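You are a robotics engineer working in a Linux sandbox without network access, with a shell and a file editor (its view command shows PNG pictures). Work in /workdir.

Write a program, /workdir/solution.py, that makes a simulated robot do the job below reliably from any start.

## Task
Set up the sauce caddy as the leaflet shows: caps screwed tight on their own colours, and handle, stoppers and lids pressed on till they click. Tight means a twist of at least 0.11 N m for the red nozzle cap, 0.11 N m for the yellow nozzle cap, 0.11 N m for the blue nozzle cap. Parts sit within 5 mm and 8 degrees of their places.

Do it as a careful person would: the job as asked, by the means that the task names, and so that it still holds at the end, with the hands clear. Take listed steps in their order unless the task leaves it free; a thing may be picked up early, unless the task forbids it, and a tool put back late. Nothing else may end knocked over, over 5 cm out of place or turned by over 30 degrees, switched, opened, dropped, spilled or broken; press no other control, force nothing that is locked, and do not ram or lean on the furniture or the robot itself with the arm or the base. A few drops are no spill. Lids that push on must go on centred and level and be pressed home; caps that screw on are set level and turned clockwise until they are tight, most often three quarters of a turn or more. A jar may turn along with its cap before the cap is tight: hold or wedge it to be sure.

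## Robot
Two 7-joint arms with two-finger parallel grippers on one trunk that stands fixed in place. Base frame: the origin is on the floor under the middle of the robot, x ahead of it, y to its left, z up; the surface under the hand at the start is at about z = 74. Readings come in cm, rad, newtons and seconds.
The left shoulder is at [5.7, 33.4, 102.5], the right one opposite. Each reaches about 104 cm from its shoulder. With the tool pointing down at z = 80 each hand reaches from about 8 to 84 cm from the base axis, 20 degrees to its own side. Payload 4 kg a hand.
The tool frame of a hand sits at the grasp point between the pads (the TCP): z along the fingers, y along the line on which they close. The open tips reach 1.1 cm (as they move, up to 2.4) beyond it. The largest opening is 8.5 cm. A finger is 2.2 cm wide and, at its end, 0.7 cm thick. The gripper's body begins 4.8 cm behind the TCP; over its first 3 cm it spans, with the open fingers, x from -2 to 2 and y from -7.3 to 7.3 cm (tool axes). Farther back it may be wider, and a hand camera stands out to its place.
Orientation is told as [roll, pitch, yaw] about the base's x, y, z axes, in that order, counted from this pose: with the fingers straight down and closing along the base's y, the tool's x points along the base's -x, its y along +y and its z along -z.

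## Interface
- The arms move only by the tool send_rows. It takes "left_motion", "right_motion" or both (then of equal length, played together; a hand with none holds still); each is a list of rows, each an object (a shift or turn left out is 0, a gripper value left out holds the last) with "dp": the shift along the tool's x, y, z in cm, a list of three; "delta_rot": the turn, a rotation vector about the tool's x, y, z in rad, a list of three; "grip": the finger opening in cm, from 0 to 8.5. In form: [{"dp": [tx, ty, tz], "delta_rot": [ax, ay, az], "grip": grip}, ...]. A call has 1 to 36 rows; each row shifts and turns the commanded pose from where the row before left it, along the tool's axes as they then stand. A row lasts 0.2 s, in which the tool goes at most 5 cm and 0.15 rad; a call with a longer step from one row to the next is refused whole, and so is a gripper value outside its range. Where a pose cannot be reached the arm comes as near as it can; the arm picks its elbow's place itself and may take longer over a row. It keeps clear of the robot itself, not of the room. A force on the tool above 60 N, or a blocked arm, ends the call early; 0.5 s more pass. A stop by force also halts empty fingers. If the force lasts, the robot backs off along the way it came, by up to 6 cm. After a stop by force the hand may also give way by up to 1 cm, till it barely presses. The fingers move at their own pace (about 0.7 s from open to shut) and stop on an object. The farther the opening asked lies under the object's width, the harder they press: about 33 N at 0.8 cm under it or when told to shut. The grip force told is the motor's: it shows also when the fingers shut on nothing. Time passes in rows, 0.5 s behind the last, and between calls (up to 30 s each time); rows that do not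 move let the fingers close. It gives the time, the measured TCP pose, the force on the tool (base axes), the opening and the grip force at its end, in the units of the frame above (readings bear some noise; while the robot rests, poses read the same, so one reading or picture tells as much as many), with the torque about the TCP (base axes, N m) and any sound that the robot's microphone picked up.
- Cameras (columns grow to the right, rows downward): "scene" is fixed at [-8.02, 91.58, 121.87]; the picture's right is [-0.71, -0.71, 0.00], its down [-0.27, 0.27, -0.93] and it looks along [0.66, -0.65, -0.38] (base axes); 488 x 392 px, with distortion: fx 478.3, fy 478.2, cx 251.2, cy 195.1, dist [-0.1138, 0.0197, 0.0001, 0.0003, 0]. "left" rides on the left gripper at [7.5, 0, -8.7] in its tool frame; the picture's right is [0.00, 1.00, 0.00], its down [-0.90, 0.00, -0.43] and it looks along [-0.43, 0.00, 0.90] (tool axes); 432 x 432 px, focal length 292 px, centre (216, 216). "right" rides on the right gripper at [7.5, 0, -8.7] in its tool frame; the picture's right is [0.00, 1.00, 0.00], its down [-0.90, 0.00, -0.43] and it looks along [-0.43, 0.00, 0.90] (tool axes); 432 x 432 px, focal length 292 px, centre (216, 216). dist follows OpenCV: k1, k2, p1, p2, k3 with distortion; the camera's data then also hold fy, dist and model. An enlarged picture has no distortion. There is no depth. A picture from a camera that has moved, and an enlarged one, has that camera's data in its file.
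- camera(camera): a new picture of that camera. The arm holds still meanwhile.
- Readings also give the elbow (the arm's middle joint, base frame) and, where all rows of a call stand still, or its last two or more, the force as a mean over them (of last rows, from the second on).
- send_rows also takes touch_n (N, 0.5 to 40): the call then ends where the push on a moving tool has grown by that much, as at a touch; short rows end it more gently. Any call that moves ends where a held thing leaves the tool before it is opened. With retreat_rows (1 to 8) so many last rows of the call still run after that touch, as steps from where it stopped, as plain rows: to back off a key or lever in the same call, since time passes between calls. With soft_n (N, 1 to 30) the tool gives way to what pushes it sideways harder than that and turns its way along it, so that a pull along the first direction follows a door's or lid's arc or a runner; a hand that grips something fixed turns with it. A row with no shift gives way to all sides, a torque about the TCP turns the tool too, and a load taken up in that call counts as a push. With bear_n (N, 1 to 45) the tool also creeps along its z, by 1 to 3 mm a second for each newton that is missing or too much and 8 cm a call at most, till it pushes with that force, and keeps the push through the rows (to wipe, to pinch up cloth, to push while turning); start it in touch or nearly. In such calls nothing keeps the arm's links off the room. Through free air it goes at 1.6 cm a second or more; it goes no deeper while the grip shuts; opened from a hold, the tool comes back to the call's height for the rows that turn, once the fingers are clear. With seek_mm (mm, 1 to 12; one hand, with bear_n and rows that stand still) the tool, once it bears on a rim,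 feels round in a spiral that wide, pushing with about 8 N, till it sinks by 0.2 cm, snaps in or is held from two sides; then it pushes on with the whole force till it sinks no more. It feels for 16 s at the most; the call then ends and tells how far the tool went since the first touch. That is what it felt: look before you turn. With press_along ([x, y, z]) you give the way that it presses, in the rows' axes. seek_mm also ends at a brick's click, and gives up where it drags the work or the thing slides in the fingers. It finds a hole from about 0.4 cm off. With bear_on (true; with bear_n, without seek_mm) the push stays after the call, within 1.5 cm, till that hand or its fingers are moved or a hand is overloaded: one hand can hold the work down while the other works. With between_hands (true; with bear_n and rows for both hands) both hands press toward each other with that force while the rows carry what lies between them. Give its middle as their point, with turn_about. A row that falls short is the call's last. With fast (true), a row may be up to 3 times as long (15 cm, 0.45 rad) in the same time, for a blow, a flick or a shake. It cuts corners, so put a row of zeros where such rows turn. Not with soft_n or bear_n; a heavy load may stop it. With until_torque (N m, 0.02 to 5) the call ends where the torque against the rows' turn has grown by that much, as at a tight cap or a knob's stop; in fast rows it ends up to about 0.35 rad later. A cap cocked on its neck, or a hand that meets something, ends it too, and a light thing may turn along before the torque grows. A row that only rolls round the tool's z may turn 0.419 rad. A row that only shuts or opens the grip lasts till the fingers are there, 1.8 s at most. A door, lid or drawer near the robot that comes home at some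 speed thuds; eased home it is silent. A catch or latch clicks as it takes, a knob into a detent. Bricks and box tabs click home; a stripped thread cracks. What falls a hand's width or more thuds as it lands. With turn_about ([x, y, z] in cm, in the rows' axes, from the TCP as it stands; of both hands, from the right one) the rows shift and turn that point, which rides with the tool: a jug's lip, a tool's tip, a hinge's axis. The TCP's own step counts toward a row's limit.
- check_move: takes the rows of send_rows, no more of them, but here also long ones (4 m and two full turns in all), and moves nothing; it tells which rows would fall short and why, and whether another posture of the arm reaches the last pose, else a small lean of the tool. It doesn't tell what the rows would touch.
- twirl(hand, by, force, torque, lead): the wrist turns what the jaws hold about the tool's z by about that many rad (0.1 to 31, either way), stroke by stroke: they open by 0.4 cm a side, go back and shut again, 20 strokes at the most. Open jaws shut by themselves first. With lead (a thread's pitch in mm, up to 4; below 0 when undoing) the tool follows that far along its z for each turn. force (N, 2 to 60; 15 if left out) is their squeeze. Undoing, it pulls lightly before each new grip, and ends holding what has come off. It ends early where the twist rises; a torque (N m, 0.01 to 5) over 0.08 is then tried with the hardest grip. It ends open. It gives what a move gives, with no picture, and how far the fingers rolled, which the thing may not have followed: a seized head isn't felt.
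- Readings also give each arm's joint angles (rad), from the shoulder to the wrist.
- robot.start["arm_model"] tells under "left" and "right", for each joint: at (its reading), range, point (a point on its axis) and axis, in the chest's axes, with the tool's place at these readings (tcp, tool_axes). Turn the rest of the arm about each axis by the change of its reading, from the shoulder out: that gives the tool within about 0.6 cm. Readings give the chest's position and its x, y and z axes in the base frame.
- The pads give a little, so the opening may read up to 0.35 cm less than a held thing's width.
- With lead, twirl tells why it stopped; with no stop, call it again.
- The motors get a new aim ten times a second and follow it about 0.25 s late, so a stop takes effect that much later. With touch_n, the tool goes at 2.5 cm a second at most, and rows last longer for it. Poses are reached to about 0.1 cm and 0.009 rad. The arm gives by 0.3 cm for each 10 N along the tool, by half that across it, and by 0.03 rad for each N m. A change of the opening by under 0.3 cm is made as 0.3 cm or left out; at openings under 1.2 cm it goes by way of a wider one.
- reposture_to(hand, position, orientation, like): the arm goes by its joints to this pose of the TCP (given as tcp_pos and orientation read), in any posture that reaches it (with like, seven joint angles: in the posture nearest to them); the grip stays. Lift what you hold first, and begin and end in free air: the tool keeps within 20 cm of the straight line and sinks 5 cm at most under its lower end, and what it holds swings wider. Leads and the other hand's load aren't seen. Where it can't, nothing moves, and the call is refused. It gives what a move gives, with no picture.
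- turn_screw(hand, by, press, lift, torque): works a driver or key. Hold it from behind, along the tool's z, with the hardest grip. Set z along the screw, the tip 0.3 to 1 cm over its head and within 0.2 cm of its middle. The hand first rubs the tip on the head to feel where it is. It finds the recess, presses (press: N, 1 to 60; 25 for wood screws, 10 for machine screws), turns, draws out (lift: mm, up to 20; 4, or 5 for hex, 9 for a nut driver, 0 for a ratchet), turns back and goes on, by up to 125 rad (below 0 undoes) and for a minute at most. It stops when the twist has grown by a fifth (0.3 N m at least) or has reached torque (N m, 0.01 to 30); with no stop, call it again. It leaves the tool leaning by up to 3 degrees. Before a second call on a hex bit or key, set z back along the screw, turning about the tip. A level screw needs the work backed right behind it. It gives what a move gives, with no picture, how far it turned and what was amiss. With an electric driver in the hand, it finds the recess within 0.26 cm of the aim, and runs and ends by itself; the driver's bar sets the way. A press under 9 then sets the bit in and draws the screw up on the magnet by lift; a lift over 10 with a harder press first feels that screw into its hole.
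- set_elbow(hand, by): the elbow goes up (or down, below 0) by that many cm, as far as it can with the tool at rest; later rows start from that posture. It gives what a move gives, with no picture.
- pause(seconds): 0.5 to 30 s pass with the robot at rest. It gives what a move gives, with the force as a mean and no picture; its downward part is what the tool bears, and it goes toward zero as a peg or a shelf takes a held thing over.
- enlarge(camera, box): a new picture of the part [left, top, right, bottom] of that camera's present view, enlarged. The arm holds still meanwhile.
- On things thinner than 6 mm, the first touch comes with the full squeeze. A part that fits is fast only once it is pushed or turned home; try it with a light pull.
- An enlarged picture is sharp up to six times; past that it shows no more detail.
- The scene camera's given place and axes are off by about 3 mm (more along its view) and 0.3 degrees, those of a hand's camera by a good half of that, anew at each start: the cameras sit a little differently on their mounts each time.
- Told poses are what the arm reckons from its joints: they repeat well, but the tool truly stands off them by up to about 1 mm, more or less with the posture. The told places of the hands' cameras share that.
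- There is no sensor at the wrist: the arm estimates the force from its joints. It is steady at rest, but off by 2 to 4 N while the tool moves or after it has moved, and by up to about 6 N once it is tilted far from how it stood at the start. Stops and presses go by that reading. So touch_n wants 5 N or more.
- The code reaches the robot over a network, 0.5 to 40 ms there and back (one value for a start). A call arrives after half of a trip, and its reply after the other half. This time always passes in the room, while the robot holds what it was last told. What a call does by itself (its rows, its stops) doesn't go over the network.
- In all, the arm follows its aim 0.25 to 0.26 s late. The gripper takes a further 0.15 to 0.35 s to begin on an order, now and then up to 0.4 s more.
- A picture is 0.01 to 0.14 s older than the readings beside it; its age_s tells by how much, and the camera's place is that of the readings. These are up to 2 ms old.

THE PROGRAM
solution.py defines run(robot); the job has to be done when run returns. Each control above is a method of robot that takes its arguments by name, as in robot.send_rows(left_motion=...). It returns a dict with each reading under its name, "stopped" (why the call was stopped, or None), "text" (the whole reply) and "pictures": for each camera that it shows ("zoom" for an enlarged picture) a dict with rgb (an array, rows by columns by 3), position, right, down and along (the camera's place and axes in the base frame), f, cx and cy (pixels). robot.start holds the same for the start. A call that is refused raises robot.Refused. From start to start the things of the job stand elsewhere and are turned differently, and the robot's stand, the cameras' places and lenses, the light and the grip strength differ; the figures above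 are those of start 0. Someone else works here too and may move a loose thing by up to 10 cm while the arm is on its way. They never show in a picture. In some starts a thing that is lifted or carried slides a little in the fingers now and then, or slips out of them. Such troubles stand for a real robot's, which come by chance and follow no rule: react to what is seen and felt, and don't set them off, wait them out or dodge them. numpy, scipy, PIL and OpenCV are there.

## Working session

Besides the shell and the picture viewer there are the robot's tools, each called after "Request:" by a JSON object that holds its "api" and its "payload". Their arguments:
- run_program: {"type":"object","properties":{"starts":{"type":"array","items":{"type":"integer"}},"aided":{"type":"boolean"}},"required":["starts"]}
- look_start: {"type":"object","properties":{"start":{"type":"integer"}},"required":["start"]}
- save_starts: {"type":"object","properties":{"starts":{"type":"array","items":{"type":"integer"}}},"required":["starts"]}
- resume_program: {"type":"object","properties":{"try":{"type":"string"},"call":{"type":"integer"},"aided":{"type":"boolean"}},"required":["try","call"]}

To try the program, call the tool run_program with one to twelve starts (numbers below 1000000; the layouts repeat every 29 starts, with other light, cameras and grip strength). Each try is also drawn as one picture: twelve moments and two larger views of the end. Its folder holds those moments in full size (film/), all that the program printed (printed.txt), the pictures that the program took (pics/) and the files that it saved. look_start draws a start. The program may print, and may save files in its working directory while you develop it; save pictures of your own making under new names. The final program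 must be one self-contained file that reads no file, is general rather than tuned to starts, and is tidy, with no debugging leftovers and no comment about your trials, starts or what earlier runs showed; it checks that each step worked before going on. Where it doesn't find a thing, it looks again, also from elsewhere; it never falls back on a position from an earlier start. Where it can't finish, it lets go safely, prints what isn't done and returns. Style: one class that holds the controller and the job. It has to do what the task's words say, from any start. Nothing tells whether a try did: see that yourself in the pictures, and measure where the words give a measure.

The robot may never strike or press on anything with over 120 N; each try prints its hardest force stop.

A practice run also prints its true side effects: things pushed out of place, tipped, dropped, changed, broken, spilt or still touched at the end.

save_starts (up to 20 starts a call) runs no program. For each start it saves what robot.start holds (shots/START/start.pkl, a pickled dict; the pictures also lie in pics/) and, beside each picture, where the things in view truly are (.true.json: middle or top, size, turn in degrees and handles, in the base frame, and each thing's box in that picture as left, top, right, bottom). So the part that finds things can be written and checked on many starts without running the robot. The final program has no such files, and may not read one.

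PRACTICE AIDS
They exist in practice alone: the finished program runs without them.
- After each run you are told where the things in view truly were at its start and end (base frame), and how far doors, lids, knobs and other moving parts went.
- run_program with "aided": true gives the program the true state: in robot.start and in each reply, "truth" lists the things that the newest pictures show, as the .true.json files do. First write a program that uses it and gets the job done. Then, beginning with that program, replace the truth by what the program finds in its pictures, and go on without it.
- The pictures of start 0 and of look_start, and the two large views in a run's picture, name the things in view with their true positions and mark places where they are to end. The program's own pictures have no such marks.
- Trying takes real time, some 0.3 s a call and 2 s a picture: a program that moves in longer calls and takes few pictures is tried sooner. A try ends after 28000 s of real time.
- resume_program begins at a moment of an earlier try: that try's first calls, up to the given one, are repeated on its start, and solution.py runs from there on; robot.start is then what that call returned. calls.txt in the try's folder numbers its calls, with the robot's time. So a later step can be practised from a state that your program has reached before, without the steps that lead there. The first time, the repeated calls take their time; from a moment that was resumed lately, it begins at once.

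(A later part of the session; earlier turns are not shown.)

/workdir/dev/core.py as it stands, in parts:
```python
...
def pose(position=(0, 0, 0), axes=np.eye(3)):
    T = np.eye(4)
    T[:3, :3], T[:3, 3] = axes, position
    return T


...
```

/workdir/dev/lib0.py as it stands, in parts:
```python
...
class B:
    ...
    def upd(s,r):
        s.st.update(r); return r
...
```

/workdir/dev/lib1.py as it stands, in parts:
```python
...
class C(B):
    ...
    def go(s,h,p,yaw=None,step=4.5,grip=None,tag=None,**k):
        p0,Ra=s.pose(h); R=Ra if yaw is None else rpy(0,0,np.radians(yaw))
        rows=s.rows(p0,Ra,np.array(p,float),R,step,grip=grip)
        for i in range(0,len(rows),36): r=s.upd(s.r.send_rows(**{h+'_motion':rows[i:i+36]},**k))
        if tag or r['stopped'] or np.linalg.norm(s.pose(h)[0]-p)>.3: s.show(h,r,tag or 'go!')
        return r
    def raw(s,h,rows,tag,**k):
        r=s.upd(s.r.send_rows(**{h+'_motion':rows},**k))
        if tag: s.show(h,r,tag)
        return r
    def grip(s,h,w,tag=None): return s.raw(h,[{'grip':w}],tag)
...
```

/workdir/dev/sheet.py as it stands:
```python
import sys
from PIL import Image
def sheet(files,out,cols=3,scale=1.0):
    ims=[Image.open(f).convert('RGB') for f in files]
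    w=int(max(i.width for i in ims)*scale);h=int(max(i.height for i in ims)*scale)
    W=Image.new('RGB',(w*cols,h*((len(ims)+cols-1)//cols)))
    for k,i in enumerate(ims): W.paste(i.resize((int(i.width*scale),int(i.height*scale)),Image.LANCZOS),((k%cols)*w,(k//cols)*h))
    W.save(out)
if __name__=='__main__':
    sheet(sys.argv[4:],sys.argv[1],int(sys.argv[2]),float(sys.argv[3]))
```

Request:
{"api": "resume_program", "payload": {"try": "006_start0", "call": 92}}

```text
start 0: the program ran to its end; ended at 180 s after 38 calls; force stops 0; side effects: caddy blue bottle is still touched; caddy blue top is still touched; picture: runs/007_start0/film.png
truly, at the start (base frame, cm): short orange divider middle [73.5, -6.3, 76.8], turned -78.0 degrees; short orange divider middle [76.5, -21.0, 76.8], turned -78.0 degrees; chilli sauce bottle middle [56.2, 42.6, 80.7], turned 176.0 degrees; peanut sauce bottle middle [58.0, 61.0, 76.5], turned 12.0 degrees; sweet soy sauce bottle middle [52.5, 23.3, 80.7], turned -32.0 degrees; green topping jar middle [52.4, -8.6, 78.2], turned -112.0 degrees; pink topping jar middle [64.5, -17.3, 78.2], turned -157.0 degrees; steel pepper shaker middle [66.9, -27.0, 79.2], turned 90.0 degrees; black carrying handle middle [69.6, -14.7, 81.0], turned -78.0 degrees; red nozzle cap middle [40.1, 10.8, 76.6], turned -121.0 degrees; red tip stopper middle [50.1, 4.9, 75.8], turned -8.0 degrees; yellow nozzle cap middle [43.7, 18.1, 76.9], turned 10.0 degrees; yellow tip stopper middle [50.0, 49.7, 75.8], turned 8.0 degrees; blue nozzle cap middle [43.5, 33.6, 76.9], turned 74.0 degrees; blue tip stopper middle [65.0, 41.9, 75.8], turned -81.0 degrees; green jar lid middle [54.9, -34.4, 75.4], turned -40.0 degrees
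truly, at the end (base frame, cm): short orange divider middle [58.9, 13.2, 77.2], turned 11.0 degrees; short orange divider middle [60.1, 7.3, 77.2], turned 11.0 degrees; chilli sauce bottle middle [61.3, 16.5, 81.1], turned 116.0 degrees; peanut sauce bottle middle [58.0, 61.0, 76.5], turned 12.0 degrees; sweet soy sauce bottle middle [63.6, 5.0, 81.1], turned -133.0 degrees; green topping jar middle [52.4, -8.6, 78.2], turned -112.0 degrees; pink topping jar middle [64.5, -17.3, 78.2], turned -157.0 degrees; steel pepper shaker middle [66.9, -27.0, 79.2], turned 90.0 degrees; black carrying handle middle [59.4, 10.2, 81.5], turned -79.0 degrees; red nozzle cap middle [40.1, 10.8, 76.6], turned -122.0 degrees; red tip stopper middle [50.1, 4.9, 75.8], turned -8.0 degrees; yellow nozzle cap middle [43.7, 18.1, 76.9], turned 10.0 degrees; yellow tip stopper middle [50.0, 49.7, 75.8], turned 8.0 degrees; blue nozzle cap middle [63.6, 5.0, 88.4], turned -21.0 degrees; blue tip stopper middle [65.0, 41.9, 75.8], turned -81.0 degrees; green jar lid middle [54.9, -34.4, 75.4], turned -40.0 degrees
ght_tcp_pos', 'right_orientation', 'right_force', 'right_torque', 'right_gripper_width', 'right_finger_force', 'right_joint angles', 'right_elbow', 'chest position', 'chest axes', 'taken', 'pictures', 'arm_model']
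set cap: t132.6 p[63.21  5.24 89.01] o[ 0.   0.2 36.5] F[-0.2, -3.0, 3.3] M[0.29, -0.13, 0.09] w3.8 g32.7 stopped in row 8 (left hand): the force on the tool changed by as much as was asked; the commanded pose now lies on the row's line, as far along as the tool got
bear: t134.1 p[63.22  5.23 89.01] o[-0.1  0.2 36.6] F[-1.3, -2.0, 8.5] M[0.3, -0.03, 0.09] w3.8 g32.6 
turn0: t136.0 p[63.28  5.16 88.99] o[-0.2 -0.1 11.6] F[-1.1, 2.3, 18.5] M[-0.07, 0.46, -0.05] w3.8 g32.7 
turn0: t137.9 p[63.29  5.13 88.97] o[ -0.2  -0.4 -13.7] F[-2.7, 1.7, 17.2] M[-0.09, 0.2, -0.1] w3.8 g31.7 
regrip: t142.9 p[63.19  5.16 87.59] o[-0.1  0.3 36.2] F[2.2, -2.4, 2.9] M[0.06, 0.15, -0.12] w3.75 g33.2 
turn1: t146.0 p[63.36  4.99 87.58] o[-0.4  0.1 11.3] F[-0.4, -2.0, 21.2] M[0.22, 0.56, 0.03] w3.75 g32.8 
turn1: t148.7 p[63.36  4.97 87.58] o[ -0.2  -0.2 -13.7] F[-0.4, -1.6, 20.2] M[0.04, 0.1, 0.09] w3.75 g32.8 
regrip: t152.7 p[63.34  5.16 86.75] o[-0.1 -0.1 36.8] F[-0.2, -1.4, 8.1] M[0.33, 0.23, -0.05] w4.55 g27.6 
turn2: t155.0 p[63.5   5.07 86.75] o[-0.1 -0.6 11.7] F[-0.5, 1.3, 19.5] M[0.04, 0.19, 0.07] w4.6 g27.9 
turn2: t156.9 p[63.57  5.06 86.72] o[ -0.1  -0.7 -13.3] F[-0.6, -0.5, 19.2] M[0.05, 0.1, 0.03] w4.55 g27.9 
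regrip: t161.3 p[63.48  5.04 86.43] o[-0.7 -0.3 36.4] F[0.0, 0.7, 19.0] M[0.12, 0.3, 0.04] w4.72 g28.1 
turn3: t163.6 p[63.58  4.94 86.44] o[-0.6 -0.5 11.5] F[-0.6, 1.6, 21.3] M[-0.51, 0.21, -0.01] w4.72 g28.3 
turn3: t165.6 p[63.58  4.89 86.43] o[ -0.6  -0.8 -13.6] F[2.0, -2.1, 22.1] M[0.07, 0.45, -0.07] w4.72 g27.5 
regrip: t169.4 p[63.45  5.12 86.01] o[-0.3  0.  36.6] F[-1.0, -1.1, 15.7] M[0.18, 0.08, 0.11] w4.67 g28.2 
turn4: t171.3 p[63.53  4.96 85.97] o[-0.7 -0.4 11.6] F[1.2, 1.2, 18.8] M[-0.26, 0.06, 0.04] w4.67 g28.6 
turn4: t173.2 p[63.52  4.89 85.92] o[ -0.4  -0.8 -13.3] F[1.2, -0.6, 21.5] M[0.01, 0.26, -0.02] w4.67 g28.7 
regrip: t177.2 p[63.56  5.37 85.59] o[-0.3 -0.4 36.8] F[3.4, 2.6, 17.4] M[0.41, 0.45, -0.19] w4.6 g29.1 
turn5: t178.8 p[63.45  5.08 85.62] o[-0.3 -0.4 19.8] F[-0.8, 0.0, -0.5] M[0.18, 0.05, 0.01] w4.55 g28.9 stopped in row 4 (left hand): the torque grew by the amount asked; the commanded pose is now the measured one
open: t180.1 p[63.45  5.08 85.61] o[-0.3 -0.4 19.8] F[-0.4, -0.3, -0.8] M[0.18, 0.01, 0.02] w4.67 g7.2
```

```bash
cd /workdir; d=$(ls -d runs/*|tail -1); head -c 3000 $d/printed.txt; tail -1 $d/calls.txt; python3 dev/sheet.py /tmp/a.png 5 0.8 $(ls $d/pics/*.png | tail -n 10)
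```

```text
['stopped', 'text', 'time_s', 'left_tcp_pos', 'left_orientation', 'left_force', 'left_torque', 'left_gripper_width', 'left_finger_force', 'left_joint angles', 'left_elbow', 'right_tcp_pos', 'right_orientation', 'right_force', 'right_torque', 'right_gripper_width', 'right_finger_force', 'right_joint angles', 'right_elbow', 'chest position', 'chest axes', 'taken', 'pictures', 'arm_model']
set cap: t132.6 p[63.21  5.24 89.01] o[ 0.   0.2 36.5] F[-0.2, -3.0, 3.3] M[0.29, -0.13, 0.09] w3.8 g32.7 stopped in row 8 (left hand): the force on the tool changed by as much as was asked; the commanded pose now lies on the row's line, as far along as the tool got
bear: t134.1 p[63.22  5.23 89.01] o[-0.1  0.2 36.6] F[-1.3, -2.0, 8.5] M[0.3, -0.03, 0.09] w3.8 g32.6 
turn0: t136.0 p[63.28  5.16 88.99] o[-0.2 -0.1 11.6] F[-1.1, 2.3, 18.5] M[-0.07, 0.46, -0.05] w3.8 g32.7 
turn0: t137.9 p[63.29  5.13 88.97] o[ -0.2  -0.4 -13.7] F[-2.7, 1.7, 17.2] M[-0.09, 0.2, -0.1] w3.8 g31.7 
regrip: t142.9 p[63.19  5.16 87.59] o[-0.1  0.3 36.2] F[2.2, -2.4, 2.9] M[0.06, 0.15, -0.12] w3.75 g33.2 
turn1: t146.0 p[63.36  4.99 87.58] o[-0.4  0.1 11.3] F[-0.4, -2.0, 21.2] M[0.22, 0.56, 0.03] w3.75 g32.8 
turn1: t148.7 p[63.36  4.97 87.58] o[ -0.2  -0.2 -13.7] F[-0.4, -1.6, 20.2] M[0.04, 0.1, 0.09] w3.75 g32.8 
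regrip: t152.7 p[63.34  5.16 86.75] o[-0.1 -0.1 36.8] F[-0.2, -1.4, 8.1] M[0.33, 0.23, -0.05] w4.55 g27.6 
turn2: t155.0 p[63.5   5.07 86.75] o[-0.1 -0.6 11.7] F[-0.5, 1.3, 19.5] M[0.04, 0.19, 0.07] w4.6 g27.9 
turn2: t156.9 p[63.57  5.06 86.72] o[ -0.1  -0.7 -13.3] F[-0.6, -0.5, 19.2] M[0.05, 0.1, 0.03] w4.55 g27.9 
regrip: t161.3 p[63.48  5.04 86.43] o[-0.7 -0.3 36.4] F[0.0, 0.7, 19.0] M[0.12, 0.3, 0.04] w4.72 g28.1 
turn3: t163.6 p[63.58  4.94 86.44] o[-0.6 -0.5 11.5] F[-0.6, 1.6, 21.3] M[-0.51, 0.21, -0.01] w4.72 g28.3 
turn3: t165.6 p[63.58  4.89 86.43] o[ -0.6  -0.8 -13.6] F[2.0, -2.1, 22.1] M[0.07, 0.45, -0.07] w4.72 g27.5 
regrip: t169.4 p[63.45  5.12 86.01] o[-0.3  0.  36.6] F[-1.0, -1.1, 15.7] M[0.18, 0.08, 0.11] w4.67 g28.2 
turn4: t171.3 p[63.53  4.96 85.97] o[-0.7 -0.4 11.6] F[1.2, 1.2, 18.8] M[-0.26, 0.06, 0.04] w4.67 g28.6 
turn4: t173.2 p[63.52  4.89 85.92] o[ -0.4  -0.8 -13.3] F[1.2, -0.6, 21.5] M[0.01, 0.26, -0.02] w4.67 g28.7 
regrip: t177.2 p[63.56  5.37 85.59] o[-0.3 -0.4 36.8] F[3.4, 2.6, 17.4] M[0.41, 0.45, -0.19] w4.6 g29.1 
turn5: t178.8 p[63.45  5.08 85.62] o[-0.3 -0.4 19.8] F[-0.8, 0.0, -0.5] M[0.18, 0.05, 0.01] w4.55 g28.9 stopped in row 4 (left hand): the torque grew by the amount asked; the commanded pose is now the measured one
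open: t180.1 p[63.45  5.08 85.61] o[-0.3 -0.4 19.8] F[-0.4, -0.3, -0.8] M[0.18, 0.01, 0.02] w4.67 g7.2 
130 180.1 s send_rows
```

```bash
cd /workdir
cat > solution.py <<'EOF'
import sys; sys.path.insert(0,'/workdir/dev')
from lib1 import *
def run(robot):
    b=C(robot); h='left'
    b.upd(robot.pause(seconds=.5))
    p,_=b.pose(h); p=p+[-.38,.2,0]
    b.go(h,p,th+25); b.upd(robot.pause(seconds=.5))
    b.go(h,p-4*ez,step=.4,touch_n=6,tag='set cap')
    b.raw(h,[{}]*5,None,bear_n=8)
    for k in range(12):
        r=b.raw(h,[{}]*3+[{'delta_rot':[0,0,.0875]}]*10+[{},{}],f'turn{k}',bear_n=20,until_torque=.25)
        robot.camera(camera=h)
        if r['stopped']: break
        b.raw(h,[{}]*4,' ease',bear_n=2)
        b.raw(h,[{'grip':4.4}]+[{'delta_rot':[0,0,-.875/3]}]*3+[{},{},{'grip':0}],None)
    b.grip(h,4.4,'open')
    b.go(h,b.pose(h)[0]+8*ez)
EOF
```

```text
(no output)
```

Request:
{"api": "resume_program", "payload": {"try": "006_start0", "call": 92}}

```text
start 0: the program ran to its end; ended at 201 s after 37 calls; force stops 0; side effects: none; picture: runs/008_start0/film.png
truly, at the start (base frame, cm): short orange divider middle [73.5, -6.3, 76.8], turned -78.0 degrees; short orange divider middle [76.5, -21.0, 76.8], turned -78.0 degrees; chilli sauce bottle middle [56.2, 42.6, 80.7], turned 176.0 degrees; peanut sauce bottle middle [58.0, 61.0, 76.5], turned 12.0 degrees; sweet soy sauce bottle middle [52.5, 23.3, 80.7], turned -32.0 degrees; green topping jar middle [52.4, -8.6, 78.2], turned -112.0 degrees; pink topping jar middle [64.5, -17.3, 78.2], turned -157.0 degrees; steel pepper shaker middle [66.9, -27.0, 79.2], turned 90.0 degrees; black carrying handle middle [69.6, -14.7, 81.0], turned -78.0 degrees; red nozzle cap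 middle [40.1, 10.8, 76.6], turned -121.0 degrees; red tip stopper middle [50.1, 4.9, 75.8], turned -8.0 degrees; yellow nozzle cap middle [43.7, 18.1, 76.9], turned 10.0 degrees; yellow tip stopper middle [50.0, 49.7, 75.8], turned 8.0 degrees; blue nozzle cap middle [43.5, 33.6, 76.9], turned 74.0 degrees; blue tip stopper middle [65.0, 41.9, 75.8], turned -81.0 degrees; green jar lid middle [54.9, -34.4, 75.4], turned -40.0 degrees
truly, at the end (base frame, cm): short orange divider middle [59.1, 13.1, 77.2], turned 11.0 degrees; short orange divider middle [60.2, 7.2, 77.2], turned 12.0 degrees; chilli sauce bottle middle [61.5, 16.4, 81.1], turned 116.0 degrees; peanut sauce bottle middle [58.0, 61.0, 76.5], turned 12.0 degrees; sweet soy sauce bottle middle [63.8, 5.2, 81.1], turned -114.0 degrees; green topping jar middle [52.4, -8.6, 78.2], turned -112.0 degrees; pink topping jar middle [64.5, -17.3, 78.2], turned -157.0 degrees; steel pepper shaker middle [66.9, -27.1, 79.2], turned 90.0 degrees; black carrying handle middle [59.6, 10.1, 81.5], turned -79.0 degrees; red nozzle cap middle [40.1, 10.7, 76.6], turned -122.0 degrees; red tip stopper middle [50.1, 4.8, 75.8], turned -8.0 degrees; yellow nozzle cap middle [43.8, 18.1, 76.9], turned 10.0 degrees; yellow tip stopper middle [50.0, 49.7, 75.8], turned 8.0 degrees; blue nozzle cap middle [63.8, 5.2, 88.1], turned 57.0 degrees; blue tip stopper middle [65.0, 41.9, 75.8], turned -81.0 degrees; green jar lid middle [54.9, -34.4, 75.4], turned -40.0 degrees
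set cap: t132.4 p[63.23  5.26 89.02] o[ 0.   0.2 36.3] F[-0.9, 0.1, 2.3] M[-0.1, -0.12, 0.09] w3.8 g32.4 stopped in row 7 (left hand): the force on the tool changed by as much as was asked; the commanded pose now lies on the row's line, as far along as the tool got
turn0: t137.5 p[63.33  5.08 88.9 ] o[ -0.3  -0.5 -13.6] F[0.9, 2.9, 21.1] M[-0.15, 0.66, -0.02] w3.8 g32.3 
 ease: t138.8 p[63.33  5.14 88.94] o[ -0.4  -0.2 -13.7] F[3.5, -0.2, 2.8] M[-0.2, 0.34, -0.03] w3.8 g32.5 
turn1: t146.6 p[63.39  5.09 88.68] o[ -0.3  -0.5 -13.5] F[-1.7, -0.7, 20.4] M[0.38, 0.1, 0.14] w3.75 g32.3 
 ease: t147.9 p[63.35  5.16 88.7 ] o[ -0.4  -0.1 -13.6] F[-2.2, -1.3, 2.8] M[-0.02, -0.48, 0.13] w3.75 g32.1 
turn2: t156.3 p[63.48  5.09 88.41] o[ -0.3  -0.4 -13.6] F[-3.6, 2.2, 21.5] M[-0.11, 0.01, -0.11] w3.75 g32.6 
 ease: t157.7 p[63.33  5.2  88.43] o[ -0.3  -0.2 -13.6] F[2.3, -1.9, 4.7] M[-0.09, 0.06, -0.12] w3.75 g32.0 
turn3: t164.4 p[63.37  5.15 88.28] o[ -0.1  -0.6 -13.7] F[-4.5, 1.2, 19.0] M[-0.01, -0.05, 0.07] w3.8 g33.0 
 ease: t165.7 p[63.38  5.19 88.3 ] o[ -0.3  -0.4 -13.7] F[0.5, -0.6, 5.0] M[-0.17, -0.23, 0.05] w3.8 g33.3 
turn4: t174.2 p[63.43  5.2  88.08] o[ -0.2  -0.4 -13.5] F[-1.6, 2.0, 20.4] M[-0.12, 0.18, -0.06] w3.75 g33.0 
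 ease: t175.5 p[63.39  5.22 88.1 ] o[ -0.2  -0.2 -13.5] F[3.4, -0.7, 1.7] M[-0.09, 0.03, -0.07] w3.75 g32.4 
turn5: t182.2 p[63.43  5.23 87.85] o[ -0.1  -0.2 -13.2] F[-3.0, 2.0, 20.2] M[-0.02, 0.07, -0.05] w3.75 g32.8 
 ease: t183.5 p[63.29  5.24 87.83] o[ -0.1   0.1 -13.6] F[3.2, -1.1, 2.8] M[0.08, 0.29, -0.09] w3.75 g33.1 
turn6: t191.9 p[63.42  5.19 87.68] o[ -0.4  -0.6 -13.2] F[-2.7, 1.9, 20.2] M[0.13, -0.01, 0.05] w3.75 g32.7 
 ease: t193.3 p[63.35  5.17 87.71] o[ -0.3  -0.4 -13.7] F[2.3, 0.1, 2.9] M[-0.16, -0.12, 0.06] w3.75 g32.5 
turn7: t199.1 p[63.48  5.1  87.6 ] o[-0.2 -0.1 14.5] F[0.2, -0.9, 2.3] M[-0.01, 0.08, 0.03] w3.73 g32.7 stopped in row 8 (left hand): the torque grew by the amount asked; the commanded pose is now the measured one
open: t200.2 p[63.51  5.1  87.51] o[-0.1 -0.1 14. ] F[1.5, -2.1, 1.1] M[0.17, 0.25, 0.03] w4.4 g0.1
```

```bash
cd /workdir; cat > solution.py <<'EOF'
import sys; sys.path.insert(0,'/workdir/dev')
from lib1 import *
def run(robot):
    b=C(robot); h='left'
    def tr():
        t={x['name']:x for x in robot.camera(camera=h)['truth']}
        c,s=t['blue nozzle cap'],t['sweet soy sauce bottle']
        return f"cap {c['yaw']} z{c['centre'][2]} bottle {s['yaw']} rel {(c['yaw']-s['yaw'])%360}"
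    b.upd(robot.pause(seconds=.5))
    p,_=b.pose(h); p=p+[-.38,.2,0]
    b.go(h,p,th+25); b.upd(robot.pause(seconds=.5))
    b.go(h,p-4*ez,step=.4,touch_n=6)
    b.raw(h,[{}]*5,None,bear_n=8); z=b.pose(h)[0][2]
    print(tr())
    def regrip(z):
        b.raw(h,[{}]*4,None,bear_n=2); b.raw(h,[{'grip':4.4},{}],None)
        p=b.pose(h)[0]; b.go(h,[p[0],p[1],z],th+25); b.grip(h,0)
    for k in range(6):
        r=b.raw(h,[{}]*3+[{'delta_rot':[0,0,.0875]}]*10+[{},{}],None,bear_n=20)
        print(k,r['left_torque'][2],b.pose(h)[0],tr()); regrip(z-.04*k)
    for N in (10,10,20,30,44):
        b.raw(h,[{}]*4,None,bear_n=N); print('N',N,b.st['left_force'],b.st['left_torque'][2])
        for j in range(5):
            r=b.raw(h,[{'delta_rot':[0,0,.0875]}]*2+[{},{}],None,bear_n=N)
            print('  ',r['left_force'][2],r['left_torque'][2],round(np.degrees(r['left_orientation'][2]),1),tr(),r['stopped'] or '',[l for l in r['text'].split('\n') if 'sound' in l or 'crack' in l or 'heard' in l])
        regrip(z-.3)
    print(tr())
    b.grip(h,4.4)
    b.go(h,b.pose(h)[0]+8*ez)
EOF
```

```text
(no output)
```

Request:
{"api": "resume_program", "payload": {"try": "006_start0", "call": 92, "aided": true}}

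```text
start 0: the program ran to its end; ended at 265 s after 120 calls; force stops 0; side effects: none; picture: runs/009_start0/film.png
truly, at the start (base frame, cm): short orange divider middle [73.5, -6.3, 76.8], turned -78.0 degrees; short orange divider middle [76.5, -21.0, 76.8], turned -78.0 degrees; chilli sauce bottle middle [56.2, 42.6, 80.7], turned 176.0 degrees; peanut sauce bottle middle [58.0, 61.0, 76.5], turned 12.0 degrees; sweet soy sauce bottle middle [52.5, 23.3, 80.7], turned -32.0 degrees; green topping jar middle [52.4, -8.6, 78.2], turned -112.0 degrees; pink topping jar middle [64.5, -17.3, 78.2], turned -157.0 degrees; steel pepper shaker middle [66.9, -27.0, 79.2], turned 90.0 degrees; black carrying handle middle [69.6, -14.7, 81.0], turned -78.0 degrees; red nozzle cap middle [40.1, 10.8, 76.6], turned -121.0 degrees; red tip stopper middle [50.1, 4.9, 75.8], turned -8.0 degrees; yellow nozzle cap middle [43.7, 18.1, 76.9], turned 10.0 degrees; yellow tip stopper middle [50.0, 49.7, 75.8], turned 8.0 degrees; blue nozzle cap middle [43.5, 33.6, 76.9], turned 74.0 degrees; blue tip stopper middle [65.0, 41.9, 75.8], turned -81.0 degrees; green jar lid middle [54.9, -34.4, 75.4], turned -40.0 degrees
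truly, at the end (base frame, cm): short orange divider middle [59.2, 13.0, 77.2], turned 11.0 degrees; short orange divider middle [60.3, 7.2, 77.2], turned 11.0 degrees; chilli sauce bottle middle [61.5, 16.3, 81.1], turned 116.0 degrees; peanut sauce bottle middle [58.0, 61.0, 76.5], turned 12.0 degrees; sweet soy sauce bottle middle [63.5, 5.0, 81.1], turned -161.0 degrees; green topping jar middle [52.4, -8.6, 78.2], turned -112.0 degrees; pink topping jar middle [64.5, -17.3, 78.2], turned -157.0 degrees; steel pepper shaker middle [66.9, -27.1, 79.2], turned 90.0 degrees; black carrying handle middle [59.7, 10.1, 81.5], turned -79.0 degrees; red nozzle cap middle [40.1, 10.7, 76.6], turned -122.0 degrees; red tip stopper middle [50.2, 4.8, 75.8], turned -8.0 degrees; yellow nozzle cap middle [43.8, 18.1, 76.9], turned 10.0 degrees; yellow tip stopper middle [50.0, 49.7, 75.8], turned 8.0 degrees; blue nozzle cap middle [63.5, 5.0, 88.0], turned -115.0 degrees; blue tip stopper middle [65.0, 41.9, 75.8], turned -81.0 degrees; green jar lid middle [54.9, -34.4, 75.4], turned -40.0 degrees
go!: t132.3 p[63.22  5.23 89.02] o[ 0.   0.2 36.3] F[-0.8, -0.8, 2.1] M[0.01, -0.13, 0.08] w3.8 g32.4 stopped in row 7 (left hand): the force on the tool changed by as much as was asked; the commanded pose now lies on the row's line, as far along as the tool got
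cap 69.0 z88.4 bottle -91.0 rel 160.0
0 -0.01 [63.33  5.13 88.95] cap 19.0 z88.4 bottle -91.0 rel 110.0
1 0.11 [63.31  5.12 88.94] cap -30.0 z88.3 bottle -91.0 rel 61.0
2 -0.09 [63.34  5.09 88.86] cap -80.0 z88.3 bottle -92.0 rel 12.0
3 0.07 [63.33  5.1  88.79] cap -130.0 z88.2 bottle -92.0 rel 322.0
4 0.08 [63.37  5.12 88.9 ] cap -180.0 z88.2 bottle -92.0 rel 272.0
5 -0.12 [63.37  5.12 88.73] cap 130.0 z88.1 bottle -92.0 rel 222.0
N 10 [0.1, 0.0, 10.6] 0.0
   9.4 0.21 26.2 cap 120.0 z88.1 bottle -92.0 rel 212.0  []
   11.5 0.08 16.3 cap 110.0 z88.1 bottle -92.0 rel 202.0  []
   10.6 0.0 6.4 cap 100.0 z88.1 bottle -92.0 rel 192.0  []
   9.1 0.08 -3.6 cap 90.0 z88.1 bottle -92.0 rel 182.0  []
   10.9 0.01 -13.7 cap 80.0 z88.1 bottle -92.0 rel 172.0  []
N 10 [1.0, -0.9, 9.1] 0.03
   11.3 0.07 26.5 cap 70.0 z88.1 bottle -93.0 rel 163.0  []
   9.9 0.13 16.5 cap 60.0 z88.1 bottle -93.0 rel 153.0  []
   9.9 0.11 6.6 cap 50.0 z88.1 bottle -93.0 rel 143.0  []
   8.9 0.19 -3.5 cap 40.0 z88.1 bottle -93.0 rel 133.0  []
   8.7 0.15 -13.5 cap 30.0 z88.1 bottle -93.0 rel 123.0  []
N 20 [-1.1, 1.8, 18.4] 0.08
   19.7 0.09 26.7 cap 20.0 z88.1 bottle -93.0 rel 113.0  []
   20.2 0.03 16.5 cap 10.0 z88.0 bottle -93.0 rel 103.0  []
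   21.7 0.03 6.7 cap 0.0 z88.0 bottle -93.0 rel 93.0  []
   20.0 0.05 -3.6 cap -10.0 z88.0 bottle -93.0 rel 83.0  []
   19.5 0.07 -13.5 cap -20.0 z88.0 bottle -94.0 rel 74.0  []
N 30 [-3.8, 1.6, 23.3] -0.09
   22.3 0.06 26.6 cap -27.0 z88.0 bottle -93.0 rel 66.0  []
   28.3 0.0 16.6 cap -36.0 z88.0 bottle -100.0 rel 64.0  []
   30.6 0.12 6.7 cap -46.0 z88.0 bottle -107.0 rel 61.0  []
   29.0 0.15 -3.3 cap -56.0 z88.0 bottle -116.0 rel 60.0  []
   29.9 0.19 -13.3 cap -66.0 z88.0 bottle -124.0 rel 58.0  []
N 44 [-3.2, 1.9, 27.3] 0.11
   39.6 0.09 26.4 cap -76.0 z88.0 bottle -124.0 rel 48.0  []
   42.6 0.11 16.8 cap -85.0 z88.0 bottle -133.0 rel 48.0  []
   42.5 0.1 6.7 cap -96.0 z88.0 bottle -142.0 rel 46.0  []
   43.8 0.11 -3.1 cap -105.0 z88.0 bottle -152.0 rel 47.0  []
   44.0 0.16 -13.3 cap -116.0 z88.0 bottle -162.0 rel 46.0  []
go!: t261.2 p[63.24  5.2  88.27] o[ 0.9  0.4 36.7] F[2.2, 1.1, -0.7] M[-0.28, 0.18, -0.02] w4.45 g0.2 
cap -115.0 z88.1 bottle -161.0 rel 46.0
```

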